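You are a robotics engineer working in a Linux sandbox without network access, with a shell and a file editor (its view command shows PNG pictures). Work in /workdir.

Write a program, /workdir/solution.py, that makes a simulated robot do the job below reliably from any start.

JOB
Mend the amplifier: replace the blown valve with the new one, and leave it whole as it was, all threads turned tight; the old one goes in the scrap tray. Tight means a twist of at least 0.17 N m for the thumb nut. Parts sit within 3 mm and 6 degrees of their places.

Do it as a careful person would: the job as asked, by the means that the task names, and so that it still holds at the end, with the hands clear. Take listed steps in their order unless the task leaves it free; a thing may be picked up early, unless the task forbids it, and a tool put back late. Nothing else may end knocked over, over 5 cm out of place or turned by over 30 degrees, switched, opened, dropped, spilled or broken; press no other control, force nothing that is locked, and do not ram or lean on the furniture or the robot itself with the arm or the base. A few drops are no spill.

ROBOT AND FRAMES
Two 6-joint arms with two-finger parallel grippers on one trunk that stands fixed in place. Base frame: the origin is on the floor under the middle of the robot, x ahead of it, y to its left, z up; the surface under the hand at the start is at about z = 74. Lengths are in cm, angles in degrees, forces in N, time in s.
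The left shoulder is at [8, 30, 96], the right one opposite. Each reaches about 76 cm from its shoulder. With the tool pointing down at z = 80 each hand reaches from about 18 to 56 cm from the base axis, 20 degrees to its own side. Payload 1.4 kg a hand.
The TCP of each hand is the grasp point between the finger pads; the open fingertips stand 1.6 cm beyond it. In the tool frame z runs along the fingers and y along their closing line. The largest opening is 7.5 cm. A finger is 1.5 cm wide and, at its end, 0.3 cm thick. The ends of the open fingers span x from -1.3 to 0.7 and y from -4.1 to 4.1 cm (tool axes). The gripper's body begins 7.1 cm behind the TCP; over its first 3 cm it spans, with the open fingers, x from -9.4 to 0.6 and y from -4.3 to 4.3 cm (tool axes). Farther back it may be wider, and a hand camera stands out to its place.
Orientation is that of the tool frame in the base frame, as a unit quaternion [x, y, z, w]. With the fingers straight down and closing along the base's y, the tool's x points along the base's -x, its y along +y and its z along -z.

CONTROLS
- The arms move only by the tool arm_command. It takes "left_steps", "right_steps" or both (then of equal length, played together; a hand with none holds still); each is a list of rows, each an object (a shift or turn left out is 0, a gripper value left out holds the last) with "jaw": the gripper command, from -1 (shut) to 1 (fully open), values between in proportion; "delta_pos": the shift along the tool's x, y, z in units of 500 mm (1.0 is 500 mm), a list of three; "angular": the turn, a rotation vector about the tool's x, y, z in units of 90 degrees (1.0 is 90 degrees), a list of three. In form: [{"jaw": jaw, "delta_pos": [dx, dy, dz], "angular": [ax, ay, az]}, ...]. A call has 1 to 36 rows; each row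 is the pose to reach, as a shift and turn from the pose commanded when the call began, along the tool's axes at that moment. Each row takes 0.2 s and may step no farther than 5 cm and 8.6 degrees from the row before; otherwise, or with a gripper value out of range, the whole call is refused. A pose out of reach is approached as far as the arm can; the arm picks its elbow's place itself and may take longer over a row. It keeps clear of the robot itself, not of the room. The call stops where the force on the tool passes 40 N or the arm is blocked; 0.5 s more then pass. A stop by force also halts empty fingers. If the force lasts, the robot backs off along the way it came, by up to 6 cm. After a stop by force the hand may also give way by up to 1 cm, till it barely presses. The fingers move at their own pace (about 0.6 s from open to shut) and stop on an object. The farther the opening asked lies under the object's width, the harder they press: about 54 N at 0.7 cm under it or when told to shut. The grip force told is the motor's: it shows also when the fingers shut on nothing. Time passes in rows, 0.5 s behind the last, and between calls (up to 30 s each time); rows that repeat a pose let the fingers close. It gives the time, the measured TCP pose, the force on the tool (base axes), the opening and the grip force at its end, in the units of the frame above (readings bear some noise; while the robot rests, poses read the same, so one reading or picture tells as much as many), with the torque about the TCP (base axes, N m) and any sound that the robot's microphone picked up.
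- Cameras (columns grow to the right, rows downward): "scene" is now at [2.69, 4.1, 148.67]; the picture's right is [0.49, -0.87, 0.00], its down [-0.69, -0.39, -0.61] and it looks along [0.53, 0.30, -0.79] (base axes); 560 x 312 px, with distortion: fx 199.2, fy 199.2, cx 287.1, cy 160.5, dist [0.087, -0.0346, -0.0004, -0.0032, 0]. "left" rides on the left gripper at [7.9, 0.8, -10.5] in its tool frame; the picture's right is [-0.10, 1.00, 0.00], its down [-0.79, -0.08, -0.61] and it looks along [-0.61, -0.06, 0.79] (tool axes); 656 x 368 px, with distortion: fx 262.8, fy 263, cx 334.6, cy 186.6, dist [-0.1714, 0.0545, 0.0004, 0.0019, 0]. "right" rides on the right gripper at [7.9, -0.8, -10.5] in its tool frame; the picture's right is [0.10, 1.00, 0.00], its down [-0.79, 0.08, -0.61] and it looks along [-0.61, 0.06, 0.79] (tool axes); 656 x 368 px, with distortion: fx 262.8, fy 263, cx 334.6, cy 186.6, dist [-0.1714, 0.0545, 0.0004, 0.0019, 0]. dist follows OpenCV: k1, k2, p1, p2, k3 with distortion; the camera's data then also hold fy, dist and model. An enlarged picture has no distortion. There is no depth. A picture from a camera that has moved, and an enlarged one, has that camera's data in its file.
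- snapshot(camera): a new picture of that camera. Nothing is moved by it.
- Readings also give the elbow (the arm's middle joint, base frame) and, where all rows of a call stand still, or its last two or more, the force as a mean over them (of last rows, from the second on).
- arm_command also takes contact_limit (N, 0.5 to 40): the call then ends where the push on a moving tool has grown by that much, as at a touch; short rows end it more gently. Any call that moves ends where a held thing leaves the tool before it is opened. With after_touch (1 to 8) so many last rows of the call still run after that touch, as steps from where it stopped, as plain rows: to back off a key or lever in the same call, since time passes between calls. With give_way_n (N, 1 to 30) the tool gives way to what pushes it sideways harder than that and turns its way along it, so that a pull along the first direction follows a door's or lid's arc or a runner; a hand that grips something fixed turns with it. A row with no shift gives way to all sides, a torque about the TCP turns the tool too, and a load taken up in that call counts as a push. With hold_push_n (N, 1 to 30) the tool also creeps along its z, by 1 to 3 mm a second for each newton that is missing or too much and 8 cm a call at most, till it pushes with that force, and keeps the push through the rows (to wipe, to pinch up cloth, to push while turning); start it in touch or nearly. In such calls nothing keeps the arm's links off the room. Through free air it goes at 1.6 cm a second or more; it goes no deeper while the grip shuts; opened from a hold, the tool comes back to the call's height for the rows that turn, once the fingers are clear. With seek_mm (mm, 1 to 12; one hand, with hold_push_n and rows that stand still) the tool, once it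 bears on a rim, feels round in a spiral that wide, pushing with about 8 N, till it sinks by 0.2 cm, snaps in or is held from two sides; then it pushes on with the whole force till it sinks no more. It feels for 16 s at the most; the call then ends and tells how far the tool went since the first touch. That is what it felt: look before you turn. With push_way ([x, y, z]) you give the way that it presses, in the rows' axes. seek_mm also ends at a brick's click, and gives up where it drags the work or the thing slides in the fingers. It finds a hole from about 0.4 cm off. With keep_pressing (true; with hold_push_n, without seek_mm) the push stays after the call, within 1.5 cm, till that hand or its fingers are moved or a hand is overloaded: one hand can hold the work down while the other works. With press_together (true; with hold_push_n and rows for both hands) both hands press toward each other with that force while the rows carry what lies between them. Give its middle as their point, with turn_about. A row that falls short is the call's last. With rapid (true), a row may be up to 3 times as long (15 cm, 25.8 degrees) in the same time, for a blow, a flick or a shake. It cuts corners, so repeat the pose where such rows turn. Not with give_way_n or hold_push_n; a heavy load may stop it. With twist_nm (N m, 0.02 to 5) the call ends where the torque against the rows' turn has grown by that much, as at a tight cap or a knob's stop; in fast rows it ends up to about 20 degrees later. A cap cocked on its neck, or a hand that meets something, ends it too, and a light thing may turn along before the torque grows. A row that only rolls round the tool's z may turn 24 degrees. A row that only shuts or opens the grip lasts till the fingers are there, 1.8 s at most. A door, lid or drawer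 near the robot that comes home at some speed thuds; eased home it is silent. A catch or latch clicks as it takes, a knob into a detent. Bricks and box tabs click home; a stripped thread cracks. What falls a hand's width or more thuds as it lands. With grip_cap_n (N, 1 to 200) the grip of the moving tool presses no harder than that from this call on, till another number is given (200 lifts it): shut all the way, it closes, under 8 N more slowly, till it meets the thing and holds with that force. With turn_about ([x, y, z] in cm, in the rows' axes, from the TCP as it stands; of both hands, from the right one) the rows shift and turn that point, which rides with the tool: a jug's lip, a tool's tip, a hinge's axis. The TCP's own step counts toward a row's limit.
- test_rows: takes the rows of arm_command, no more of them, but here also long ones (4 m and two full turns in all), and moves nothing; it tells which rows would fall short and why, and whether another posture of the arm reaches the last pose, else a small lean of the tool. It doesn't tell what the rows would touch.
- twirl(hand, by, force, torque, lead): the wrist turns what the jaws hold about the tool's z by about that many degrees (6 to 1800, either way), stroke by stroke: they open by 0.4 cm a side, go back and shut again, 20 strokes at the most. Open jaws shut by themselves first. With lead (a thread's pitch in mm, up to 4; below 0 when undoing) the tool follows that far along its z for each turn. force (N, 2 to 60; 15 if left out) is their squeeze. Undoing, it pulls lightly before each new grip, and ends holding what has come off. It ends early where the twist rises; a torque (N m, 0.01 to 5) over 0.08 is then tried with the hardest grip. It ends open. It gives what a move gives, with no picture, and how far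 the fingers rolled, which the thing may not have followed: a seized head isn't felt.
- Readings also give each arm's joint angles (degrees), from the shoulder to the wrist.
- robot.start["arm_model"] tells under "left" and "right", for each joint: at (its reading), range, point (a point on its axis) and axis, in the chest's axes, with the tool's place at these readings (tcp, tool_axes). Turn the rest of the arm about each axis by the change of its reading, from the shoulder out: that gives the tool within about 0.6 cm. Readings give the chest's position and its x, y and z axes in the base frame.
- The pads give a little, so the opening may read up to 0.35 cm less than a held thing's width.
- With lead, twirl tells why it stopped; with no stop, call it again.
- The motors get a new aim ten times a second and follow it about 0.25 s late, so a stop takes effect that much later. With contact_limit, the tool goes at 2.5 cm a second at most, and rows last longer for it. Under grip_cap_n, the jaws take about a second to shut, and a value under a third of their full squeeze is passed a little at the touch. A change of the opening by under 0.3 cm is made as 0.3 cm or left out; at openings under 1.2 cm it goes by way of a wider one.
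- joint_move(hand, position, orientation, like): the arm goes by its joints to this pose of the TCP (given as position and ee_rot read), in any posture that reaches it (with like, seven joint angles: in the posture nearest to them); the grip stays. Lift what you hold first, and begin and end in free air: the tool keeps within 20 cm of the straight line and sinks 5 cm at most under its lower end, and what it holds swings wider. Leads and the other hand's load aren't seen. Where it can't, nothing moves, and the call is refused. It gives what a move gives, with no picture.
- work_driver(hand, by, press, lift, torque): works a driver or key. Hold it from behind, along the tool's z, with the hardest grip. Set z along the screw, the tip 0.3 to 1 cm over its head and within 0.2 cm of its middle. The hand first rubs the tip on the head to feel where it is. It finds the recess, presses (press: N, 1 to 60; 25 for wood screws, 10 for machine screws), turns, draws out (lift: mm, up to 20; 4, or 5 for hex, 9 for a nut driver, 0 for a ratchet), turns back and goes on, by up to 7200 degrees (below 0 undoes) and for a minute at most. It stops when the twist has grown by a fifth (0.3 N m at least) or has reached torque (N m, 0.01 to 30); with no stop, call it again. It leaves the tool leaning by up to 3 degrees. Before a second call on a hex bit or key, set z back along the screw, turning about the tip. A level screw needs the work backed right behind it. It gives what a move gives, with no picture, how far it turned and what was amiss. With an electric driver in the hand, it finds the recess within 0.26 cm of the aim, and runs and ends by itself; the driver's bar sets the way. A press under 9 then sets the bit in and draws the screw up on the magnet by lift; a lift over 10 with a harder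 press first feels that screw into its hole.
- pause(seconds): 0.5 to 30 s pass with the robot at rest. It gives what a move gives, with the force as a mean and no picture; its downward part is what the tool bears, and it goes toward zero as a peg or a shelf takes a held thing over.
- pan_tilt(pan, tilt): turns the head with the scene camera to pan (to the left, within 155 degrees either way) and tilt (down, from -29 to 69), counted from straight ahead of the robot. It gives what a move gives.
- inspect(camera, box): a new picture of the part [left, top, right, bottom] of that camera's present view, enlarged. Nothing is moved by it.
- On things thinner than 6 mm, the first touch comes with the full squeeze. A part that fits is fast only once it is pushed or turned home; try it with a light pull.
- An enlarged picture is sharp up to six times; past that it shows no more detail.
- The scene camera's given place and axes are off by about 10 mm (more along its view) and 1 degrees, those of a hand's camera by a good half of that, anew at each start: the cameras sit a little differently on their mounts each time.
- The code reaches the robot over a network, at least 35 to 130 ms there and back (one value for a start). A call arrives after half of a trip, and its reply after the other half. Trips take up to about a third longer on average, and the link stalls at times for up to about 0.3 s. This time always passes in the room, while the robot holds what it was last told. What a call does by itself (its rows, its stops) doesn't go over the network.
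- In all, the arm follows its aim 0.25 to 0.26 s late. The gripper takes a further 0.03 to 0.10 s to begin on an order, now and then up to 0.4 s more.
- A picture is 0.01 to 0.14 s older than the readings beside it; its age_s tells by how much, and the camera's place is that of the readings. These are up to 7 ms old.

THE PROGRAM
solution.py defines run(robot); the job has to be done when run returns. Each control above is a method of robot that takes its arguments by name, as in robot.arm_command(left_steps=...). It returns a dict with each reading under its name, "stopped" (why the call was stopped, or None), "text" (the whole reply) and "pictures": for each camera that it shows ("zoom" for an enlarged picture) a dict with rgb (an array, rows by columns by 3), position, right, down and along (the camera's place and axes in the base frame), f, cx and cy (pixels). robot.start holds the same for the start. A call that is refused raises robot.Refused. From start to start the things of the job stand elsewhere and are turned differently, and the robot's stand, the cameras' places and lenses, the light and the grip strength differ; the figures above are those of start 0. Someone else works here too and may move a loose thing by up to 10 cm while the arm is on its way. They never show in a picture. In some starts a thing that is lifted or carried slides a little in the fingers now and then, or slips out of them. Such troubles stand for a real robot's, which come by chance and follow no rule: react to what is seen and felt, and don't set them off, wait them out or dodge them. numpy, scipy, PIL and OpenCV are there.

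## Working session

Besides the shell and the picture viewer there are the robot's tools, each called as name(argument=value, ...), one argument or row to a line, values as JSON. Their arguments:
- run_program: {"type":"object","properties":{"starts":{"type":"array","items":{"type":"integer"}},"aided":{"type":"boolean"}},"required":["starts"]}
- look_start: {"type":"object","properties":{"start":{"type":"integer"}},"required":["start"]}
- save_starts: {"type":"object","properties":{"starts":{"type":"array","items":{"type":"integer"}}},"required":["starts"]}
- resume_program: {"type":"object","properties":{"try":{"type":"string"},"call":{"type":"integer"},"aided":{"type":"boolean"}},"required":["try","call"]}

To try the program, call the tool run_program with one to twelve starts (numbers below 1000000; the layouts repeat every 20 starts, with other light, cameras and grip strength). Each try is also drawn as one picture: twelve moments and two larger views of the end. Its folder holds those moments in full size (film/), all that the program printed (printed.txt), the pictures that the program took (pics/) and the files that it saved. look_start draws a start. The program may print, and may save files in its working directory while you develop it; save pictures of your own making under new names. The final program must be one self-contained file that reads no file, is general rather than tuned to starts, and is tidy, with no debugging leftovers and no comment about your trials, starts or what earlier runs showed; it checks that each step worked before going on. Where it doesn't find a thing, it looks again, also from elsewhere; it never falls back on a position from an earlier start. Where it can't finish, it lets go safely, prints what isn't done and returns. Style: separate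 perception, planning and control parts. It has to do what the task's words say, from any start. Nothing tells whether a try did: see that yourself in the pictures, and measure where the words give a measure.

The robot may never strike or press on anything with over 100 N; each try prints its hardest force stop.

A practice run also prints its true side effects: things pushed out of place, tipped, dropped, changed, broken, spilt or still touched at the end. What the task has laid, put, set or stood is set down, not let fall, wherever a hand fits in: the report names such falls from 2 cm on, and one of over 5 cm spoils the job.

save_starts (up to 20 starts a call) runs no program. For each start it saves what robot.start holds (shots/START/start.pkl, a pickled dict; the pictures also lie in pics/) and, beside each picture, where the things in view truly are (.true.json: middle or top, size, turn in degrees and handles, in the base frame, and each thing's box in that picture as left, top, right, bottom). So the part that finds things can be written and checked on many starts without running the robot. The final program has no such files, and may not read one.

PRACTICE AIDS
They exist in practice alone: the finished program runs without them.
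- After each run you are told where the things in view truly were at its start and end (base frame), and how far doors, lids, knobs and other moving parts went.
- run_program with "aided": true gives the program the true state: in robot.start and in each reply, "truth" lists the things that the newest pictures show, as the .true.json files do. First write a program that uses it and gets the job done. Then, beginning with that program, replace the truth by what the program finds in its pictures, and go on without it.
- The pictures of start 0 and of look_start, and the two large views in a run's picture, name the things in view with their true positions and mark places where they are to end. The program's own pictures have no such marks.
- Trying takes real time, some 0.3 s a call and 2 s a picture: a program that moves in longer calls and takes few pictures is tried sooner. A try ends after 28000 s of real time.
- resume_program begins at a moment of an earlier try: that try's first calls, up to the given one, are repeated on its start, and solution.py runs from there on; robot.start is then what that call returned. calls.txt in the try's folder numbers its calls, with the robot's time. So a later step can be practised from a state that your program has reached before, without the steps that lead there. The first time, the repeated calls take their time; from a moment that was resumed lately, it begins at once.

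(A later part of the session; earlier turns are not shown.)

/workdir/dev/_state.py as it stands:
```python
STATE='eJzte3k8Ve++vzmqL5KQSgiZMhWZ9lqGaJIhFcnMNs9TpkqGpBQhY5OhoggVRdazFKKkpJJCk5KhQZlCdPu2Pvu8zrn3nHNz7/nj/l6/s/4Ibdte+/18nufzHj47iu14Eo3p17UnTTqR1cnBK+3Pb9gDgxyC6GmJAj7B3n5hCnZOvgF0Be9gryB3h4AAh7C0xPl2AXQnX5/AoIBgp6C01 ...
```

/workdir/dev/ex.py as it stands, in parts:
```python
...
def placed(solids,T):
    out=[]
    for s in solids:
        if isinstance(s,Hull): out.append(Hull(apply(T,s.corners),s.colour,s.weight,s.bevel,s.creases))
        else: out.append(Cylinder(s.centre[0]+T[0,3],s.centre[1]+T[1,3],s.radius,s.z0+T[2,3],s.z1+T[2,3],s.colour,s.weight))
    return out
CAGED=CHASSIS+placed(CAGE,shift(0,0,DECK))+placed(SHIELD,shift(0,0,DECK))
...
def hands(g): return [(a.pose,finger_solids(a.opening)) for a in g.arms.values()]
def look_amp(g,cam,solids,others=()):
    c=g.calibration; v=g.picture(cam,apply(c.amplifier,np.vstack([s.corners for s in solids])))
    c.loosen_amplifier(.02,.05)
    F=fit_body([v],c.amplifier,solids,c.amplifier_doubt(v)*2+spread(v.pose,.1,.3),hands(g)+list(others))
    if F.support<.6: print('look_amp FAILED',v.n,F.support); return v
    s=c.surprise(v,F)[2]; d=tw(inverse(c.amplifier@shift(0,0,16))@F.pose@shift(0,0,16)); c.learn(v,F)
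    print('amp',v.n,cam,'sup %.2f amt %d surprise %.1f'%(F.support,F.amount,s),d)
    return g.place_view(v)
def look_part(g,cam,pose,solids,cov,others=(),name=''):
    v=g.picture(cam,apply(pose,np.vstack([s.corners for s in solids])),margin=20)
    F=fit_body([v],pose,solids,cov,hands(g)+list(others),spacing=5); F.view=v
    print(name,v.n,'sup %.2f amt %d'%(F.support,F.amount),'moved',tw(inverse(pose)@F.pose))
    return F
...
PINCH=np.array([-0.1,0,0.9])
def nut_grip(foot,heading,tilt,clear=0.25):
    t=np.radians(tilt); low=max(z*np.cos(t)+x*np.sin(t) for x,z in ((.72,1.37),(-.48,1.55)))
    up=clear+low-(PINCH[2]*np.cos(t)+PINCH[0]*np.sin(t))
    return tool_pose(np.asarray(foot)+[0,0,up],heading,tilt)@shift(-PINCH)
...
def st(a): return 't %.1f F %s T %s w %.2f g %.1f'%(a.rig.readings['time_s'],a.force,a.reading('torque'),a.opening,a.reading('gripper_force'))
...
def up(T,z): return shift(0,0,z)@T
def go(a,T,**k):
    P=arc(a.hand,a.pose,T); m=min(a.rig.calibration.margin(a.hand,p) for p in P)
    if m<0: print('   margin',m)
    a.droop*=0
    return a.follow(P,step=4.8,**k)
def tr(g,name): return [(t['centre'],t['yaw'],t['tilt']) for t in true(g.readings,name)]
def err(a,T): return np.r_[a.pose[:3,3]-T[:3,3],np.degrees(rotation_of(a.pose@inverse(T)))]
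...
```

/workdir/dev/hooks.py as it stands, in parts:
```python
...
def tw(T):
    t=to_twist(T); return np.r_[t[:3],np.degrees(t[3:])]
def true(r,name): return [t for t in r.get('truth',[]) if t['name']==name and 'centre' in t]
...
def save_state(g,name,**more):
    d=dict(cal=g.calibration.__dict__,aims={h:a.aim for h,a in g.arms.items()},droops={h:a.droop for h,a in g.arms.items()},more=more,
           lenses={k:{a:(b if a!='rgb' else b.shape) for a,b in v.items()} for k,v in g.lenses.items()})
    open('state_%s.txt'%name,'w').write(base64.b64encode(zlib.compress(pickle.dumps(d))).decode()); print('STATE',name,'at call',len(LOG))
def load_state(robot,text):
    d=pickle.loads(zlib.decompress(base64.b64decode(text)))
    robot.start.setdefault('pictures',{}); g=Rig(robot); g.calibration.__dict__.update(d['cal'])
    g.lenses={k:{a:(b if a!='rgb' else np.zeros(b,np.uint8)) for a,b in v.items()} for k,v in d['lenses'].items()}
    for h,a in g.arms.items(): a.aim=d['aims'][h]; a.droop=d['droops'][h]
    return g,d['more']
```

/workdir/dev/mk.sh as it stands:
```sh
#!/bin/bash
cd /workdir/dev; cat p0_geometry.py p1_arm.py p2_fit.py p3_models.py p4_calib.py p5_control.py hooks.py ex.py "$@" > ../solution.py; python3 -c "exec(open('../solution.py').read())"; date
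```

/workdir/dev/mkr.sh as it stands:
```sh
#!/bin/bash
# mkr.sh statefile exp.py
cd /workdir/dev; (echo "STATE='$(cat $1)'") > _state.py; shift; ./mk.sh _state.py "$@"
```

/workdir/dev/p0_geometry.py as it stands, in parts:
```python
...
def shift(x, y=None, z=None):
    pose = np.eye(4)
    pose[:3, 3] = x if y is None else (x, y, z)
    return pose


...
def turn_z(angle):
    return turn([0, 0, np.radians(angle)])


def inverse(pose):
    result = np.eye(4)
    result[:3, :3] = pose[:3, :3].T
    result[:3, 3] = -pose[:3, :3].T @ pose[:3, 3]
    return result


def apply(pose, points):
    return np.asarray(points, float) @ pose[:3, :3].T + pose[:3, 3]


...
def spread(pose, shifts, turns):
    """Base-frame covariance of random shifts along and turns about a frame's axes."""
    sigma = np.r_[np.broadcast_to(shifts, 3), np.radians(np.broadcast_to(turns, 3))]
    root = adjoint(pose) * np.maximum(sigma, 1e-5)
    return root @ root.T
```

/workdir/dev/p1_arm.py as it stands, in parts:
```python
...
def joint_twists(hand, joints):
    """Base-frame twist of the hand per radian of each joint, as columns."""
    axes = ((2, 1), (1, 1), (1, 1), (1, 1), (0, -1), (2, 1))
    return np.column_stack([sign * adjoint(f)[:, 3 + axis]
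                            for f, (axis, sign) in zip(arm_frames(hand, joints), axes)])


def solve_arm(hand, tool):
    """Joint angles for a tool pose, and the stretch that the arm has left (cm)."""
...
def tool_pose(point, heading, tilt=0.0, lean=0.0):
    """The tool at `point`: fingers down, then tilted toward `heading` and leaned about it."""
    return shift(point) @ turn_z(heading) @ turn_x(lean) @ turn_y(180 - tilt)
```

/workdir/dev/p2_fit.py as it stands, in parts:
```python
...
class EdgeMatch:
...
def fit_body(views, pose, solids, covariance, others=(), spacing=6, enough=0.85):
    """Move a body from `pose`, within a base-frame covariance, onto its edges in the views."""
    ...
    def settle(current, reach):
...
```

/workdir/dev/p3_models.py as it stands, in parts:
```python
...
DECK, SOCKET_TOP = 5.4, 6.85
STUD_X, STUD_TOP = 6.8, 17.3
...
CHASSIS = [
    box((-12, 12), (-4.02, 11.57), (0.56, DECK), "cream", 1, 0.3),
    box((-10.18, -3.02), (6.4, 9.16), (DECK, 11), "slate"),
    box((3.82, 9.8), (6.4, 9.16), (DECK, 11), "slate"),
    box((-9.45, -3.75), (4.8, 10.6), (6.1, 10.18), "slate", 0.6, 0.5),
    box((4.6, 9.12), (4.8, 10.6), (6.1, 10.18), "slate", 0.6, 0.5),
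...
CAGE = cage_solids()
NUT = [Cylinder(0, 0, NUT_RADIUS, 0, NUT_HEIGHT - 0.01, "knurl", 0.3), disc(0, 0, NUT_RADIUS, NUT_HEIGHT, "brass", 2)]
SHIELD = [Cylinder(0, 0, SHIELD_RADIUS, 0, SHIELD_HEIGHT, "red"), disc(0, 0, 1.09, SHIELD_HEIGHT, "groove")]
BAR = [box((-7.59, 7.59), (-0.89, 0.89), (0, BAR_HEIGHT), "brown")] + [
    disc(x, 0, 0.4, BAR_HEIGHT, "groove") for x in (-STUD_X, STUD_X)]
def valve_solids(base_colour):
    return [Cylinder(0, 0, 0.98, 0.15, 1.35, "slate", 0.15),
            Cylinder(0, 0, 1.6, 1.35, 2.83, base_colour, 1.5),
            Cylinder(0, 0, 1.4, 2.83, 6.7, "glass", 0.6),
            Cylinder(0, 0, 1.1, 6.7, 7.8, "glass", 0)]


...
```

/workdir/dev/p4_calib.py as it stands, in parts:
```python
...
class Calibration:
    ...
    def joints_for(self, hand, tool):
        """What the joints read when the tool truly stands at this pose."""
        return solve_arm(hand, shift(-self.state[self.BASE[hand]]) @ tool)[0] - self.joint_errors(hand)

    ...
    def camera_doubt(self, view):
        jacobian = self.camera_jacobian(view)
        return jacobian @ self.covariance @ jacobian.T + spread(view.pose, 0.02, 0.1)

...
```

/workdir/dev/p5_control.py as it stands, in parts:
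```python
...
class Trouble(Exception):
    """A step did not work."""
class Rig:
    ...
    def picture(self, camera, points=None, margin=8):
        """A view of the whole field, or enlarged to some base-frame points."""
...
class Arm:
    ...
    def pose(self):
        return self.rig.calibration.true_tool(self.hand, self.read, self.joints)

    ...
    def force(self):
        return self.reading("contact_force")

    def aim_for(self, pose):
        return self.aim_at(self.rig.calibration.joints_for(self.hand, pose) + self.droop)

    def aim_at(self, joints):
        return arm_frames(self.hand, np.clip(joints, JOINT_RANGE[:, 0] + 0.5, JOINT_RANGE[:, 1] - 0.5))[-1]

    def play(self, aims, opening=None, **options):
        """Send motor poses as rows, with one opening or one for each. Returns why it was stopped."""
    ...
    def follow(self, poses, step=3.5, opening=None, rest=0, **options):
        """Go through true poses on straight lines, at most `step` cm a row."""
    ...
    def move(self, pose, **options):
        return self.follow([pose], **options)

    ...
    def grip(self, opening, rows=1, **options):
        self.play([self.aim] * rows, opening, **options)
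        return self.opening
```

```bash
cd /workdir/dev; cat >> ex.py <<'EOF'
KJ=np.array([80,80,80,10,10,10.])
def push(a,T,point,F,rows=3):
    q=a.rig.calibration.joints_for(a.hand,T)+a.droop; F=np.array(F,float)
    dq=np.degrees(joint_twists(a.hand,q).T@np.r_[F,np.cross(point,F)]/100/KJ); q0=solve_arm(a.hand,a.aim)[0]
    a.play([a.aim_at(q0+(q+dq-q0)*(i+1)/rows) for i in range(rows)]+[a.aim_at(q+dq)]*2)
def dq(a): return a.joints-solve_arm(a.hand,a.aim)[0]
def pecks(a,T,inh,entry,offsets,name,deep=.9,stay=False):
    g=a.rig; c=g.calibration
    for i,(dx,dy) in enumerate(offsets):
        O=c.amplifier@shift(dx,dy,0)@inverse(c.amplifier)
        rel=lambda: (inverse(T(0)@inh)@a.pose@inh)[:3,3]@(T(0)@inh)[:3,:3].T@c.amplifier[:3,:3]-[0,0,entry]
        a.move(O@T(entry+1.5),step=1); a.move(O@T(entry+.3),step=.6,rest=1); p=rel()
        a.move(O@T(entry-deep),step=.3,rest=1); print(' peck',(dx,dy),'pre',p,'end',rel(),'Fz',a.force[2],tr(g,name))
        if stay and rel()[2]<-.3: return True
EOF
cat > e9.py <<'EOF'
def experiment(robot):
    g,m=load_state(robot,STATE); h='left'; a=g.arms[h]; c=g.calibration; yaw=m['yaw']
    V=lambda: [(t['centre'],t['yaw'],t['tilt'],t['foot_top_z']) for t in true(g.readings,'blown valve')]
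    def valve(z=0,dx=0,dy=0): return tool_pose(apply(c.amplifier,(dx,dy,11+z)),yaw,20)@shift(-PINCH)
    OLD=valve_solids('brown'); inh=inverse(valve())@c.amplifier@shift(0,0,5.5)
    a.move(valve(3.5)); look_amp(g,h,CHASSIS,[(a.pose@inh,OLD)])
    pecks(a,valve,inh,1.35,[(0,0),(.1,0),(.2,0),(.3,0),(-.15,0),(-.3,0),(0,.15),(0,.3),(0,-.15),(0,-.3),(0,0)],'blown valve',.7)
    tip=apply(c.amplifier,(0,0,5.5))
    for F in (0,3,6,10,15,20,0):
        push(a,valve(),tip,(0,0,-F)); print('push',F,st(a),err(a,valve()),dq(a),V())
    a.move(valve(-2),step=.5,rest=2); print('plain',st(a),err(a,valve()),dq(a),V()); a.move(valve(),step=.5)
    a.grip(4.6); a.move(valve(9)); print(V())
    def fetch(name,solids,guess,grasp,w,lift=19):
        T=guess@grasp; go(a,up(T,lift),opening=w); a.move(up(T,4))
        for z in (4,0):
            v=g.picture(h,apply(guess,np.vstack([s.corners for s in solids])),margin=30)
            F=fit_body([v],guess,solids,c.camera_doubt(v)+spread(guess,(.5,.5,.05),(.1,.1,3 if name in('keeper bar','guard cage') else .01)),hands(g),spacing=5)
            print(name,'sup %.2f'%F.support,tw(inverse(guess)@F.pose),tr(g,name)); guess=F.pose; T=guess@grasp
            if z: a.move(T,step=1)
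        a.settle(T,tries=3); print('grip',a.grip(0,grip_cap_n=40)); inh=inverse(a.pose)@guess; a.move(up(T,lift))
        F=look_part(g,h,a.pose@inh,solids,spread(a.pose@shift(PINCH),(.15,.1,.15),(.5,1,.5)),name='in hand'); return inverse(a.pose)@F.pose
    def mate(name,solids,inh,seat,entry,S,top,F,offs):
        T=lambda z: c.amplifier@seat@shift(0,0,z)@inverse(inh)
        go(a,T(top)); look_amp(g,h,S,[(a.pose@inh,solids)]); a.settle(T(top),tries=2); a.droop*=0
        a.move(T(entry+.6),step=1); look_amp(g,h,S,[(a.pose@inh,solids)]); print('pre',err(a,T(entry+.6)),tr(g,name),c.amplifier[:3,3])
        g.picture(h)
        pecks(a,T,inh,entry,offs,name)
        if not pecks(a,T,inh,entry,[(0,0),(0,.15),(0,-.15),(.15,0),(-.15,0),(0,.3),(0,-.3)],name,stay=True): raise Trouble('no entry')
        a.move(T(-.3),step=.5); print('down',st(a),err(a,T(0)),tr(g,name))
        for f in F: push(a,T(0),(T(0)@inh)[:3,3],(0,0,-f)); print('push',f,st(a),err(a,T(0)),tr(g,name))
        return T
    S=CHASSIS+placed(OLD,shift(0,0,5.5))
    inh=fetch('valve shield',SHIELD,shift(44,32,74),tool_pose((0,0,7.3),0,20)@shift(-PINCH),5.6)
    T=mate('valve shield',SHIELD,inh,shift(0,0,DECK)@turn_z(90),7,S,13,(3,6,10,0),[]); a.grip(5.6); a.move(T(8)); S=CHASSIS+placed(SHIELD,shift(0,0,DECK)); print(tr(g,'valve shield'))
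    save_state(g,'l',yaw=yaw)
    inh=fetch('keeper bar',BAR,shift(36.3,13,74)@turn_z(yaw-90),nut_grip(np.zeros(3),0,15,.1),3.5)
    O=[(.15,0),(.3,0),(-.15,0),(-.3,0),(0,.15),(0,.3),(0,-.15),(0,-.3)]
    T=mate('keeper bar',BAR,inh,shift(0,0,14.2),3.1,S,5,(),O); a.grip(3.5); a.move(T(6)); S=S+placed(BAR,shift(0,0,14.2)); print(tr(g,'keeper bar'))
    save_state(g,'m',yaw=yaw)
    inh=fetch('guard cage',CAGE,shift(52,41,74)@turn_z(-110),tool_pose((0,0,11.9),90,30)@shift(-PINCH),6.3)
    T=mate('guard cage',CAGE,inh,shift(0,0,DECK),1.6,S,13.5,(),O); a.grip(6.3); a.move(T(6)); print(tr(g,'guard cage'))
    save_state(g,'n',yaw=yaw)
    inh=fetch('thumb nut',NUT,shift(38,31,74),nut_grip(np.zeros(3),60,15),3.6)
    T=mate('thumb nut',NUT,inh,shift(-STUD_X,0,16.6)@turn_z(90),.7,CAGED,4,(),O)
    save_state(g,'o',yaw=yaw,inh=inh)
EOF
./mkr.sh ../runs/012_start0/state_k.txt e9.py
```

```text
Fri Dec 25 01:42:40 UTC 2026
```

resume_program(
  try="012_start0",
  call=207,
  aided=true,
)

```text
start 0: the program ran to its end; ended at 617 s after 222 calls; force stops 0; side effects: va nut0 is still touched; picture: runs/014_start0/film.png
truly, at the start (base frame, cm): valve amplifier middle [47.5, 13.7, 82.6], turned -83.0 degrees; guard cage middle [43.8, 13.2, 85.7], turned -83.0 degrees; new valve middle [65.1, 4.6, 75.5], turned -152.0 degrees; valve shield middle [43.7, 13.2, 83.8], turned -83.0 degrees; thumb nut middle [43.0, 20.0, 90.6], turned -83.0 degrees; thumb nut middle [44.5, 6.5, 90.6], turned -83.0 degrees; scrap tray top [50.8, -8.6, 74.4], turned -76.0 degrees; transistor middle [49.7, -35.0, 74.7], turned -90.0 degrees; transistor middle [43.7, -41.2, 74.7], turned -90.0 degrees; yellow potentiometer middle [49.7, -41.2, 75.7], turned -90.0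 degrees; white jack socket middle [55.7, -34.8, 74.7], turned -90.0 degrees; pedal battery middle [42.7, -48.2, 74.8], turned -90.0 degrees; black jack socket middle [61.7, -35.2, 74.7], turned -90.0 degrees; circuit board middle [54.2, -48.2, 75.6], turned -90.0 degrees; parts rest middle [54.2, -48.2, 74.6], turned -90.0 degrees; scrap tray middle [50.8, -8.6, 75.5], turned 104.0 degrees
truly, at the end (base frame, cm): valve amplifier middle [47.5, 13.7, 82.6], turned -83.0 degrees; keeper bar middle [43.8, 13.2, 88.7], turned -83.0 degrees; guard cage middle [43.8, 13.2, 85.7], turned -84.0 degrees; new valve middle [65.1, 4.6, 75.5], turned -152.0 degrees; valve shield middle [43.7, 13.2, 83.9], turned -77.0 degrees; thumb nut middle [43.0, 20.0, 91.2], turned -111.0 degrees; thumb nut middle [38.4, 35.8, 74.6], turned 157.0 degrees; blown valve middle [43.7, 13.2, 83.6], turned -84.0 degrees; scrap tray top [50.8, -8.6, 74.4], turned -76.0 degrees; transistor middle [43.7, -41.2, 74.7], turned -90.0 degrees; transistor middle [49.7, -35.0, 74.7], turned -90.0 degrees; yellow potentiometer middle [49.7, -41.2, 75.7], turned -90.0 degrees; pedal battery middle [42.7, -48.2, 74.8], turned -90.0 degrees; white jack socket middle [55.7, -34.8, 74.7], turned -90.0 degrees; scrap tray middle [50.8, -8.6, 75.5], turned 104.0 degrees; blue potentiometer middle [55.7, -41.2, 75.7], turned -90.0 degrees
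n t 554.7 F [ 2.7 -1.3 10.5] T [0.29 0.28 0.02] w 4.80 g 32.4 [ 0.07 -0.09  1.04  0.24 -0.45  0.03] [([43.7, 13.1, 86.8], -83.0, 0)]
[([43.8, 13.2, 85.7], -84.0, 0)]
STATE n at call 170
thumb nut sup 0.92 [-0.15  0.16 -0.12  0.15  0.15  0.01] [([38.4, 30.8, 74.6], -115.0, 0), ([38.4, 35.8, 74.6], 157.0, 0)]
thumb nut sup 0.73 [ 0.01  0.08 -0.06 -0.16  0.02  0.01] [([38.4, 30.8, 74.6], -115.0, 0), ([38.4, 35.8, 74.6], 157.0, 0)]
grip 2.34
in hand 181 sup 0.55 amt 113 moved [-0.19  0.19 -0.04  0.3  -0.01  0.01]
amp 183 left sup 0.93 amt 418 surprise 2.9 [-0.17 -0.06 -0.15 -0.32  0.81 -0.1 ]
amp 187 left sup 0.87 amt 390 surprise 1.6 [-0.01 -0.02 -0.   -0.1   0.32 -0.08]
pre [-0.1  -0.14 -0.11 -0.08  0.23 -0.05] [([42.9, 19.8, 92.4], -109.0, 1), ([38.4, 35.8, 74.6], 157.0, 0)] [43.57 13.23 73.97]
 peck (0.15, 0) pre [0.26 0.03 0.41] end [ 0.21 -0.05 -0.1 ] Fz 5.0 [([43.0, 19.6, 91.9], -109.0, 0), ([38.4, 35.8, 74.6], 157.0, 0)]
 peck (0.3, 0) pre [ 0.47 -0.07  0.46] end [ 0.43  0.01 -0.1 ] Fz 7.0 [([43.1, 19.4, 91.9], -110.0, 0), ([38.4, 35.8, 74.6], 157.0, 0)]
 peck (-0.15, 0) pre [-0.07 -0.07  0.23] end [-0.06 -0.12 -0.14] Fz 5.8 [([42.9, 19.7, 91.9], -110.0, 0), ([38.4, 35.8, 74.6], 157.0, 0)]
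 peck (-0.3, 0) pre [-0.19 -0.04  0.36] end [-0.29 -0.05 -0.78] Fz 0.4 [([43.0, 20.0, 91.2], -110.0, 0), ([38.4, 35.8, 74.6], 157.0, 0)]
 peck (0, 0.15) pre [-0.02  0.08  0.37] end [-0.17 -0.11 -0.76] Fz 0.6 [([43.0, 20.0, 91.2], -110.0, 0), ([38.4, 35.8, 74.6], 157.0, 0)]
 peck (0, 0.3) pre [-0.02  0.29  0.28] end [-0.07  0.27 -0.08] Fz 4.8 [([43.3, 19.9, 92.0], -111.0, 1), ([38.4, 35.8, 74.6], 157.0, 0)]
 peck (0, -0.15) pre [-0.13 -0.22  0.03] end [-0.25 -0.11 -0.74] Fz -0.3 [([43.0, 20.0, 91.2], -111.0, 0), ([38.4, 35.8, 74.6], 157.0, 0)]
 peck (0, -0.3) pre [-0.15 -0.39 -0.  ] end [-0.1  -0.37 -0.08] Fz 7.3 [([42.7, 19.9, 91.9], -111.0, 0), ([38.4, 35.8, 74.6], 157.0, 0)]
 peck (0, 0) pre [-0.06 -0.03  0.47] end [-0.04  0.06 -0.06] Fz 3.8 [([43.1, 19.8, 91.9], -111.0, 1), ([38.4, 35.8, 74.6], 157.0, 0)]
 peck (0, 0.15) pre [-0.02  0.13  0.38] end [-0.06  0.22 -0.1 ] Fz 7.3 [([43.2, 19.8, 91.9], -111.0, 0), ([38.4, 35.8, 74.6], 157.0, 0)]
 peck (0, -0.15) pre [-0.1  -0.17  0.05] end [-0.14 -0.13 -0.74] Fz 2.8 [([43.0, 20.0, 91.2], -111.0, 0), ([38.4, 35.8, 74.6], 157.0, 0)]
down t 616.9 F [ 2.6 -0.6  3.7] T [-0.03 -0.09 -0.04] w 2.30 g 31.8 [-0.11  0.14 -0.06  1.08  0.02 -0.13] [([43.0, 20.0, 91.2], -111.0, 0), ([38.4, 35.8, 74.6], 157.0, 0)]
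STATE o at call 222
```

```bash
cd /workdir; cut -c1-260 runs/014*/printed.txt | head -c 14000
```

```text
amp 2 left sup 0.93 amt 456 surprise 1.5 [ 0.03 -0.04  0.    0.25  0.12  0.09]
 peck (0, 0) pre [ 0.12 -0.01  0.57] end [ 0.03 -0.01 -0.46] Fz 0.5 [([43.7, 13.2, 84.5], -83.0, 0)]
 peck (0.1, 0) pre [ 0.22 -0.06  0.58] end [ 0.14 -0.05 -0.43] Fz 0.3 [([43.7, 13.2, 84.6], -83.0, 0)]
 peck (0.2, 0) pre [ 0.21 -0.05  0.44] end [ 0.21 -0.07 -0.47] Fz 0.8 [([43.8, 13.1, 84.5], -83.0, 0)]
 peck (0.3, 0) pre [0.42 0.03 0.54] end [ 0.35 -0.05 -0.35] Fz 1.7 [([43.7, 13.0, 84.7], -83.0, 0)]
 peck (-0.15, 0) pre [ 0.03 -0.03  0.55] end [ 0.02 -0.04 -0.52] Fz 0.1 [([43.7, 13.2, 84.5], -83.0, 1)]
 peck (-0.3, 0) pre [-0.16 -0.09  0.38] end [-0.08  0.06 -0.46] Fz 0.8 [([43.8, 13.3, 84.6], -83.0, 1)]
 peck (0, 0.15) pre [-0.    0.02  0.42] end [ 0.03  0.04 -0.45] Fz -0.4 [([43.8, 13.3, 84.6], -83.0, 0)]
 peck (0, 0.3) pre [0.05 0.16 0.52] end [ 0.02  0.13 -0.4 ] Fz 1.7 [([43.9, 13.3, 84.6], -83.0, 0)]
 peck (0, -0.15) pre [ 0.08 -0.29  0.47] end [ 0.13 -0.2  -0.41] Fz 0.7 [([43.6, 13.2, 84.6], -83.0, 0)]
 peck (0, -0.3) pre [ 0.05 -0.33  0.51] end [ 0.08 -0.27 -0.32] Fz 1.4 [([43.5, 13.3, 84.7], -83.0, 1)]
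 peck (0, 0) pre [ 0.06 -0.02  0.49] end [ 0.08 -0.04 -0.51] Fz 0.6 [([43.7, 13.2, 84.5], -83.0, 1)]
push 0 t 389.3 F [ 1.1 -0.4  0.6] T [ 0.03 -0.02  0.04] w 2.81 g 26.3 [-0.04 -0.07  0.15  0.29  0.02 -0.03] [-0.19  0.03 -0.37  0.47  0.23 -0.14] [([43.7, 13.2, 83.8], -83.0, 0, [79.8, 87.8])]
push 3 t 390.9 F [-0.5  0.   1.9] T [0.04 0.03 0.02] w 2.81 g 26.7 [-0.06 -0.02 -0.08  0.17  0.02 -0.04] [-0.09 -0.81 -0.47 -0.96  0.22 -0.06] [([43.7, 13.2, 83.6], -83.0, 1, [79.6, 87.6])]
push 6 t 392.4 F [0.6 0.3 4.5] T [0.03 0.03 0.  ] w 2.81 g 26.6 [-0.1  -0.1  -0.15  0.29  0.12 -0.03] [-0.29 -1.45 -1.17 -1.58  0.41 -0.18] [([43.7, 13.2, 83.6], -83.0, 1, [79.6, 87.6])]
push 10 t 394.0 F [-0.4  1.2  9.3] T [ 0.04  0.   -0.05] w 2.81 g 26.1 [-0.17 -0.07 -0.23  0.27  0.37 -0.04] [-0.29 -2.47 -2.07 -2.58  0.52 -0.3 ] [([43.7, 13.2, 83.6], -83.0, 0, [79.6, 87.6])]
push 15 t 395.6 F [-0.6  0.  13.6] T [ 0.07 -0.02 -0.03] w 2.81 g 26.1 [-0.25 -0.02 -0.35  0.45  0.72  0.1 ] [-0.19 -3.67 -2.98 -3.76  0.57 -0.34] [([43.7, 13.2, 83.6], -83.0, 0, [79.6, 87.6])]
push 20 t 397.2 F [-2.7  1.2 17.1] T [ 0.08  0.   -0.02] w 2.81 g 26.3 [-0.38 -0.02 -0.46  0.37  0.83 -0.13] [-0.29 -5.17 -3.68 -5.44  0.61 -0.37] [([43.7, 13.2, 83.6], -83.0, 1, [79.6, 87.6])]
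push 0 t 398.8 F [-0.2 -0.6  0.3] T [0.03 0.03 0.03] w 2.81 g 26.3 [-0.02 -0.03 -0.04  0.19 -0.1  -0.04] [-0.19 -0.07  0.13 -0.13  0.24 -0.04] [([43.7, 13.2, 83.6], -83.0, 1, [79.6, 87.7])]
plain t 400.6 F [ 1.  -0.8 11.2] T [0.18 0.33 0.03] w 2.81 g 26.4 [ 0.02 -0.09 -0.17  0.1  -0.35 -0.17] [-0.19 -1.75 -1.86  3.45  0.34  0.06] [([43.7, 13.2, 83.6], -84.0, 1, [79.6, 87.6])]
[([43.7, 13.3, 83.6], -84.0, 0, [79.6, 87.6])]
valve shield sup 0.78 [ 0.01 -0.1  -0.09 -0.04  0.16 -0.02] [([44.4, 31.6, 78.4], -90.0, 0)]
valve shield sup 0.77 [-0.02 -0.08 -0.01 -0.01  0.1  -0.01] [([44.4, 31.6, 78.4], -90.0, 0)]
grip 4.02
in hand 57 sup 0.85 amt 175 moved [-0.01  0.1   0.04  0.67 -0.14  0.  ]
amp 59 left sup 0.91 amt 476 surprise 1.1 [0.02 0.1  0.01 0.11 0.15 0.01]
amp 63 left sup 0.90 amt 485 surprise 0.7 [0.   0.04 0.02 0.11 0.04 0.14]
pre [-0.09 -0.17 -0.15 -0.01  0.44 -0.15] [([43.6, 13.0, 91.2], -83.0, 0)] [43.53 13.31 73.96]
 peck (0, 0) pre [ 0.09 -0.22  0.14] end [ 0.11 -0.09 -0.92] Fz 1.7 [([43.6, 13.0, 89.8], -83.0, 0)]
down t 428.3 F [ 1.3 -0.2  3.7] T [ 0.08  0.2  -0.01] w 4.02 g 31.6 [-0.06 -0.03  0.12  0.16 -0.32  0.01] [([43.7, 13.2, 83.9], -83.0, 1)]
push 3 t 429.9 F [-1.5  0.7  3.3] T [0.04 0.   0.02] w 4.02 g 32.5 [-0.05  0.02  0.08  0.25  0.04  0.14] [([43.7, 13.2, 83.9], -83.0, 1)]
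push 6 t 431.5 F [-1.1  0.1  5.6] T [0.02 0.04 0.02] w 4.02 g 32.4 [-0.11  0.01  0.02  0.16  0.03  0.02] [([43.7, 13.2, 83.9], -83.0, 1)]
push 10 t 433.1 F [-0.6  0.6 10.3] T [0.04 0.07 0.  ] w 4.02 g 32.0 [-0.1  -0.01 -0.07  0.26  0.25  0.03] [([43.7, 13.2, 83.9], -83.0, 0)]
push 0 t 434.7 F [-1.6  1.3  0.5] T [0.02 0.   0.  ] w 4.02 g 32.0 [-0.03 -0.04  0.16  0.2  -0.09 -0.09] [([43.7, 13.2, 83.9], -83.0, 0)]
[([43.8, 13.2, 83.9], -83.0, 0)]
STATE l at call 74
keeper bar sup 0.84 [ 0.16 -0.07  0.05  0.02  0.23 -0.26] [([36.7, 13.1, 74.4], -83.0, 0)]
keeper bar sup 0.72 [-0.07  0.02 -0.03 -0.05  0.19  0.13] [([36.7, 13.1, 74.4], -83.0, 0)]
grip 1.72
in hand 85 sup 0.83 amt 119 moved [-0.01  0.3  -0.    0.06 -0.25 -0.24]
amp 87 left sup 0.85 amt 249 surprise 1.1 [ 0.08 -0.01 -0.02 -0.17 -0.28  0.13]
amp 91 left sup 0.85 amt 251 surprise 1.7 [ 0.16 -0.06  0.01  0.03 -0.12 -0.12]
pre [-0.03 -0.01 -0.1   0.19  0.1  -0.11] [([43.8, 13.2, 92.1], -83.0, 1)] [43.53 13.29 73.96]
 peck (0.15, 0) pre [ 0.33 -0.04  0.39] end [ 0.38 -0.04  0.03] Fz 4.7 [([43.8, 12.9, 91.7], -83.0, 1)]
 peck (0.3, 0) pre [0.45 0.02 0.45] end [0.47 0.03 0.07] Fz 7.0 [([43.8, 12.8, 91.7], -83.0, 1)]
 peck (-0.15, 0) pre [ 0.05 -0.05  0.39] end [ 0.06 -0.1  -0.84] Fz -0.3 [([43.7, 13.2, 90.7], -83.0, 0)]
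 peck (-0.3, 0) pre [-0.13 -0.22  0.2 ] end [-0.1  -0.14  0.03] Fz 7.6 [([43.6, 13.3, 91.7], -83.0, 0)]
 peck (0, 0.15) pre [0.08 0.01 0.4 ] end [ 0.14 -0.   -0.68] Fz 0.8 [([43.8, 13.2, 90.9], -83.0, 0)]
 peck (0, 0.3) pre [0.17 0.17 0.53] end [0.16 0.24 0.05] Fz 5.7 [([44.0, 13.1, 91.7], -83.0, 1)]
 peck (0, -0.15) pre [ 0.07 -0.22  0.18] end [ 0.1  -0.13 -0.85] Fz 0.8 [([43.7, 13.2, 90.7], -83.0, 0)]
 peck (0, -0.3) pre [ 0.04 -0.29  0.18] end [ 0.04 -0.28  0.05] Fz 8.2 [([43.5, 13.3, 91.7], -83.0, 1)]
 peck (0, 0) pre [ 0.07 -0.04  0.47] end [ 0.04 -0.09 -0.71] Fz -0.3 [([43.7, 13.2, 90.9], -83.0, 0)]
down t 491.5 F [ 3.2 -0.9 12.7] T [ 0.23  0.21 -0.02] w 1.72 g 32.3 [-0.03 -0.18  1.72 -0.36 -0.84 -0.1 ] [([43.8, 13.2, 90.4], -83.0, 1)]
[([43.8, 13.2, 90.4], -83.0, 0)]
STATE m at call 122
guard cage sup 0.85 [ 0.01 -0.31 -0.06  0.04  0.39  0.92] [([52.2, 40.5, 80.3], -109.0, 0)]
guard cage sup 0.85 [ 0.12  0.05  0.01  0.07  0.09 -0.08] [([52.2, 40.5, 80.3], -109.0, 0)]
grip 4.8
in hand 133 sup 0.82 amt 723 moved [ 0.12  0.02  0.02  0.03 -0.27 -0.19]
look_amp FAILED 135 0.4590431611603984
amp 139 left sup 0.65 amt 212 surprise 1.8 [-0.03  0.08  0.12  0.33  0.24  0.32]
pre [-0.29 -0.03 -0.45  0.23  1.12 -0.09] [([43.3, 13.3, 87.4], -83.0, 1)] [43.52 13.28 73.96]
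 peck (0.15, 0) pre [ 0.18 -0.34  0.04] end [ 0.18 -0.01 -0.52] Fz 3.8 [([43.8, 13.2, 86.8], -83.0, 0)]
 peck (0.3, 0) pre [ 0.17 -0.24  0.04] end [ 0.17 -0.04 -0.49] Fz 4.6 [([43.7, 13.2, 86.8], -83.0, 0)]
 peck (-0.15, 0) pre [-0.22 -0.05  0.02] end [ 0.03  0.27 -0.46] Fz 2.1 [([43.8, 13.2, 86.8], -83.0, 0)]
 peck (-0.3, 0) pre [-0.43 -0.23  0.15] end [-0.1   0.14 -0.46] Fz 3.5 [([43.7, 13.3, 86.8], -83.0, 0)]
 peck (0, 0.15) pre [-0.23 -0.13  0.08] end [ 0.05  0.21 -0.49] Fz 3.5 [([43.8, 13.2, 86.8], -83.0, 0)]
 peck (0, 0.3) pre [-0.21 -0.2  -0.02] end [ 0.06  0.18 -0.46] Fz 5.1 [([43.8, 13.2, 86.8], -83.0, 0)]
 peck (0, -0.15) pre [-0.06 -0.15 -0.01] end [ 0.08  0.11 -0.44] Fz 4.5 [([43.8, 13.2, 86.8], -83.0, 0)]
 peck (0, -0.3) pre [ 0.01 -0.17  0.06] end [ 0.17  0.08 -0.45] Fz 4.2 [([43.7, 13.1, 86.8], -83.0, 0)]
 peck (0, 0) pre [-0.12 -0.14  0.13] end [ 0.08  0.04 -0.47] Fz 3.0 [([43.7, 13.1, 86.8], -83.0, 0)]
down t 554.7 F [ 2.7 -1.3 10.5] T [0.29 0.28 0.02] w 4.80 g 32.4 [ 0.07 -0.09  1.04  0.24 -0.45  0.03] [([43.7, 13.1, 86.8], -83.0, 0)]
[([43.8, 13.2, 85.7], -84.0, 0)]
STATE n at call 170
thumb nut sup 0.92 [-0.15  0.16 -0.12  0.15  0.15  0.01] [([38.4, 30.8, 74.6], -115.0, 0), ([38.4, 35.8, 74.6], 157.0, 0)]
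thumb nut sup 0.73 [ 0.01  0.08 -0.06 -0.16  0.02  0.01] [([38.4, 30.8, 74.6], -115.0, 0), ([38.4, 35.8, 74.6], 157.0, 0)]
grip 2.34
in hand 181 sup 0.55 amt 113 moved [-0.19  0.19 -0.04  0.3  -0.01  0.01]
amp 183 left sup 0.93 amt 418 surprise 2.9 [-0.17 -0.06 -0.15 -0.32  0.81 -0.1 ]
amp 187 left sup 0.87 amt 390 surprise 1.6 [-0.01 -0.02 -0.   -0.1   0.32 -0.08]
pre [-0.1  -0.14 -0.11 -0.08  0.23 -0.05] [([42.9, 19.8, 92.4], -109.0, 1), ([38.4, 35.8, 74.6], 157.0, 0)] [43.57 13.23 73.97]
 peck (0.15, 0) pre [0.26 0.03 0.41] end [ 0.21 -0.05 -0.1 ] Fz 5.0 [([43.0, 19.6, 91.9], -109.0, 0), ([38.4, 35.8, 74.6], 157.0, 0)]
 peck (0.3, 0) pre [ 0.47 -0.07  0.46] end [ 0.43  0.01 -0.1 ] Fz 7.0 [([43.1, 19.4, 91.9], -110.0, 0), ([38.4, 35.8, 74.6], 157.0, 0)]
 peck (-0.15, 0) pre [-0.07 -0.07  0.23] end [-0.06 -0.12 -0.14] Fz 5.8 [([42.9, 19.7, 91.9], -110.0, 0), ([38.4, 35.8, 74.6], 157.0, 0)]
 peck (-0.3, 0) pre [-0.19 -0.04  0.36] end [-0.29 -0.05 -0.78] Fz 0.4 [([43.0, 20.0, 91.2], -110.0, 0), ([38.4, 35.8, 74.6], 157.0, 0)]
 peck (0, 0.15) pre [-0.02  0.08  0.37] end [-0.17 -0.11 -0.76] Fz 0.6 [([43.0, 20.0, 91.2], -110.0, 0), ([38.4, 35.8, 74.6], 157.0, 0)]
 peck (0, 0.3) pre [-0.02  0.29  0.28] end [-0.07  0.27 -0.08] Fz 4.8 [([43.3, 19.9, 92.0], -111.0, 1), ([38.4, 35.8, 74.6], 157.0, 0)]
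 peck (0, -0.15) pre [-0.13 -0.22  0.03] end [-0.25 -0.11 -0.74] Fz -0.3 [([43.0, 20.0, 91.2], -111.0, 0), ([38.4, 35.8, 74.6], 157.0, 0)]
 peck (0, -0.3) pre [-0.15 -0.39 -0.  ] end [-0.1  -0.37 -0.08] Fz 7.3 [([42.7, 19.9, 91.9], -111.0, 0), ([38.4, 35.8, 74.6], 157.0, 0)]
 peck (0, 0) pre [-0.06 -0.03  0.47] end [-0.04  0.06 -0.06] Fz 3.8 [([43.1, 19.8, 91.9], -111.0, 1), ([38.4, 35.8, 74.6], 157.0, 0)]
 peck (0, 0.15) pre [-0.02  0.13  0.38] end [-0.06  0.22 -0.1 ] Fz 7.3 [([43.2, 19.8, 91.9], -111.0, 0), ([38.4, 35.8, 74.6], 157.0, 0)]
 peck (0, -0.15) pre [-0.1  -0.17  0.05] end [-0.14 -0.13 -0.74] Fz 2.8 [([43.0, 20.0, 91.2], -111.0, 0), ([38.4, 35.8, 74.6], 157.0, 0)]
down t 616.9 F [ 2.6 -0.6  3.7] T [-0.03 -0.09 -0.04] w 2.30 g 31.8 [-0.11  0.14 -0.06  1.08  0.02 -0.13] [([43.0, 20.0, 91.2], -111.0, 0), ([38.4, 35.8, 74.6], 157.0, 0)]
STATE o at call 222
```

```bash
cd /workdir/dev; tail -1 ../runs/014_start0/calls.txt; cat > e10.py <<'EOF'
def experiment(robot):
    g,m=load_state(robot,STATE); h='left'; a=g.arms[h]; c=g.calibration; yaw=m['yaw']
    foot=apply(c.amplifier,(-STUD_X,0,16)); tilt=15; lo,hi=-120,90; z=.6; a.droop*=0
    N=lambda: [(t['foot_top_z'],t['yaw'],t['tilt']) for t in true(g.readings,'thumb nut') if t['centre'][2]>85]
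    A=lambda z,x: a.aim_for(nut_grip(foot+[0,0,z],x,tilt))
    xs=np.linspace(67,lo,9); a.play([A(z-.2,x) for x in xs],rapid=True); print(st(a),dq(a),N()); z-=.05
    xs=np.linspace(hi,lo,10)
    def stroke(z,cap,n=9,slow=False):
        aims=[A(z,lo)]*2+[A(z,x) for x in xs[::-1][1:]]+[A(z,hi)]; op=[3.4]*len(aims)
        aims+=[A(z,hi)]*3+[A(z,x) for x in xs[1:n+1]]; op+=[0]*(len(aims)-len(op))
        a.play(aims,op,rapid=True,grip_cap_n=cap); print(cap,st(a),dq(a),N())
    for i in range(11):
        stroke(max(z,0),15); z-=.058
    save_state(g,'p',yaw=yaw)
    a.grip(3.4); a.follow([nut_grip(foot,x,tilt) for x in np.arange(lo,0,8)]); g.picture(h,foot+np.array([[-2,-2,0],[2,2,2]])); x=0
    for cap in (10,15,20,30,40,54):
        a.grip(3.4); a.move(nut_grip(foot,0,tilt)); a.grip(0,grip_cap_n=cap); print('cap',cap,st(a),dq(a),N())
        for x in (-2,-4,-7,-12,-25):
            a.move(nut_grip(foot,x,tilt),rest=2); print('  ',x,st(a),dq(a),N())
EOF
./mkr.sh ../runs/014_start0/state_o.txt e10.py
```

```text
429 616.9 s arm_command
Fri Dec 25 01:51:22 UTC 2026
```

resume_program(
  try="014_start0",
  call=429,
  aided=true,
)

```text
start 0: the program ran to its end; ended at 753 s after 63 calls; force stops 0; side effects: va cage is still touched; va nut0 is still touched; picture: runs/015_start0/film.png
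truly, at the start (base frame, cm): valve amplifier middle [47.5, 13.7, 82.6], turned -83.0 degrees; guard cage middle [43.8, 13.2, 85.7], turned -83.0 degrees; new valve middle [65.1, 4.6, 75.5], turned -152.0 degrees; valve shield middle [43.7, 13.2, 83.8], turned -83.0 degrees; thumb nut middle [43.0, 20.0, 90.6], turned -83.0 degrees; thumb nut middle [44.5, 6.5, 90.6], turned -83.0 degrees; scrap tray top [50.8, -8.6, 74.4], turned -76.0 degrees; transistor middle [49.7, -35.0, 74.7], turned -90.0 degrees; transistor middle [43.7, -41.2, 74.7], turned -90.0 degrees; yellow potentiometer middle [49.7, -41.2, 75.7], turned -90.0 degrees; white jack socket middle [55.7, -34.8, 74.7], turned -90.0 degrees; pedal battery middle [42.7, -48.2, 74.8], turned -90.0 degrees; black jack socket middle [61.7, -35.2, 74.7], turned -90.0 degrees; circuit board middle [54.2, -48.2, 75.6], turned -90.0 degrees; parts rest middle [54.2, -48.2, 74.6], turned -90.0 degrees; scrap tray middle [50.8, -8.6, 75.5], turned 104.0 degrees
truly, at the end (base frame, cm): valve amplifier middle [47.5, 13.7, 82.6], turned -83.0 degrees; keeper bar middle [43.8, 13.2, 88.7], turned -83.0 degrees; guard cage middle [43.8, 13.2, 85.7], turned -83.0 degrees; new valve middle [65.1, 4.6, 75.5], turned -152.0 degrees; valve shield middle [43.7, 13.2, 83.9], turned -77.0 degrees; thumb nut middle [43.0, 20.0, 90.6], turned -161.0 degrees; thumb nut middle [38.4, 35.8, 74.6], turned 157.0 degrees; blown valve middle [43.7, 13.2, 83.6], turned -84.0 degrees; scrap tray top [50.8, -8.6, 74.4], turned -76.0 degrees; transistor middle [43.7, -41.2, 74.7], turned -90.0 degrees; transistor middle [49.7, -35.0, 74.7], turned -90.0 degrees; yellow potentiometer middle [49.7, -41.2, 75.7], turned -90.0 degrees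; pedal battery middle [42.7, -48.2, 74.8], turned -90.0 degrees; white jack socket middle [55.7, -34.8, 74.7], turned -90.0 degrees; scrap tray middle [50.8, -8.6, 75.5], turned 104.0 degrees; blue potentiometer middle [55.7, -41.2, 75.7], turned -90.0 degrees
6.7 [-0.1  -0.13 -0.02 -0.9   0.53 -0.02] [([90.0, 91.3], -137.0, 0)]
cap 30 t 727.4 F [ 0.1 -0.2  0.8] T [-0.1   0.01  0.01] w 2.34 g 26.1 [-0.04 -0.01  0.   -0.4   0.45  0.31] [([90.0, 91.3], -137.0, 0)]
   -2 t 728.6 F [-0.2 -0.6  0.1] T [-0.03  0.07  0.17] w 2.38 g 25.9 [-0.06  0.03 -0.06 -0.26  0.86 -1.35] [([90.0, 91.3], -137.0, 0)]
   -4 t 729.8 F [ 0.7 -1.3  0.8] T [0.07 0.05 0.21] w 2.38 g 26.4 [-0.08 -0.24  0.29 -0.73  0.97 -1.51] [([90.0, 91.3], -137.0, 0)]
   -7 t 731.0 F [0.1 0.  0.5] T [-0.1   0.04  0.17] w 2.38 g 26.6 [-0.01 -0.1   0.03 -0.59  0.74 -0.84] [([90.0, 91.3], -141.0, 0)]
   -12 t 732.1 F [ 1.1 -1.6  1.6] T [-0.07  0.    0.2 ] w 2.38 g 26.8 [ 0.04 -0.06 -0.03 -0.55  0.85 -1.02] [([90.0, 91.3], -146.0, 0)]
   -25 t 733.5 F [-1.4 -0.4  0.1] T [-0.02 -0.05  0.25] w 2.38 g 27.7 [-0.1  -0.03 -0.02 -0.6   0.93 -1.62] [([90.0, 91.3], -153.0, 0)]
cap 40 t 737.1 F [-4.7  2.1  0.1] T [-0.03 -0.04 -0.12] w 2.34 g 36.2 [-0.04 -0.21  0.1  -0.3   0.15  0.51] [([90.0, 91.3], -153.0, 0)]
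   -2 t 738.2 F [ 1.6 -0.9  0.5] T [0.01 0.21 0.01] w 2.34 g 36.4 [ 0.04 -0.17  0.14 -0.26  0.36 -0.25] [([90.0, 91.3], -153.0, 0)]
   -4 t 739.4 F [ 1.2 -0.3  0.9] T [-0.11  0.1   0.07] w 2.30 g 34.9 [ 0.12 -0.14  0.09 -0.33  0.47 -0.31] [([90.0, 91.3], -153.0, 0)]
   -7 t 740.6 F [ 0.6 -0.4  0.4] T [-0.12  0.07  0.17] w 2.30 g 34.2 [ 0.09 -0.1   0.03 -0.39  0.74 -1.24] [([90.0, 91.3], -153.0, 0)]
   -12 t 741.8 F [-2.6 -0.1  0.9] T [ 0.12 -0.05  0.37] w 2.30 g 33.6 [-0.06 -0.06 -0.03 -0.45  1.15 -2.22] [([90.0, 91.3], -153.0, 0)]
   -25 t 743.2 F [ 0.4 -0.7  0. ] T [-0.09  0.09  0.36] w 2.38 g 33.0 [-0.1  -0.13  0.08 -1.2   0.93 -2.12] [([90.0, 91.3], -153.0, 0)]
cap 54 t 746.5 F [ 0.5 -0.2  0.3] T [-0.16 -0.02 -0.04] w 2.34 g 54.1 [ 0.06 -0.01  0.   -0.5   0.35  0.51] [([90.0, 91.3], -153.0, 0)]
   -2 t 747.7 F [-1.9  0.1  0.8] T [-0.13 -0.02  0.09] w 2.34 g 53.8 [ 0.04  0.03 -0.06 -0.36  0.66 -0.75] [([90.0, 91.3], -153.0, 0)]
   -4 t 748.8 F [ 1.7 -0.9  1.8] T [-0.12  0.07  0.06] w 2.30 g 53.6 [-0.08 -0.04 -0.01 -0.43  0.77 -0.81] [([90.0, 91.3], -153.0, 0)]
   -7 t 750.0 F [ 1.7 -1.6  1.8] T [-0.01  0.09  0.18] w 2.30 g 54.3 [-0.01 -0.1   0.13 -0.49  0.84 -0.94] [([90.0, 91.3], -153.0, 0)]
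   -12 t 751.2 F [-0.5  0.2 -0.1] T [-0.07  0.09  0.43] w 2.26 g 53.3 [-0.06 -0.06  0.07 -0.55  1.15 -2.32] [([90.0, 91.3], -153.0, 0)]
   -25 t 752.6 F [-0.5 -0.2  1.3] T [-0.1   0.01  0.28] w 2.30 g 53.9 [-0.1  -0.03  0.08 -0.8   0.83 -1.92] [([90.0, 91.3], -161.0, 0)]
```

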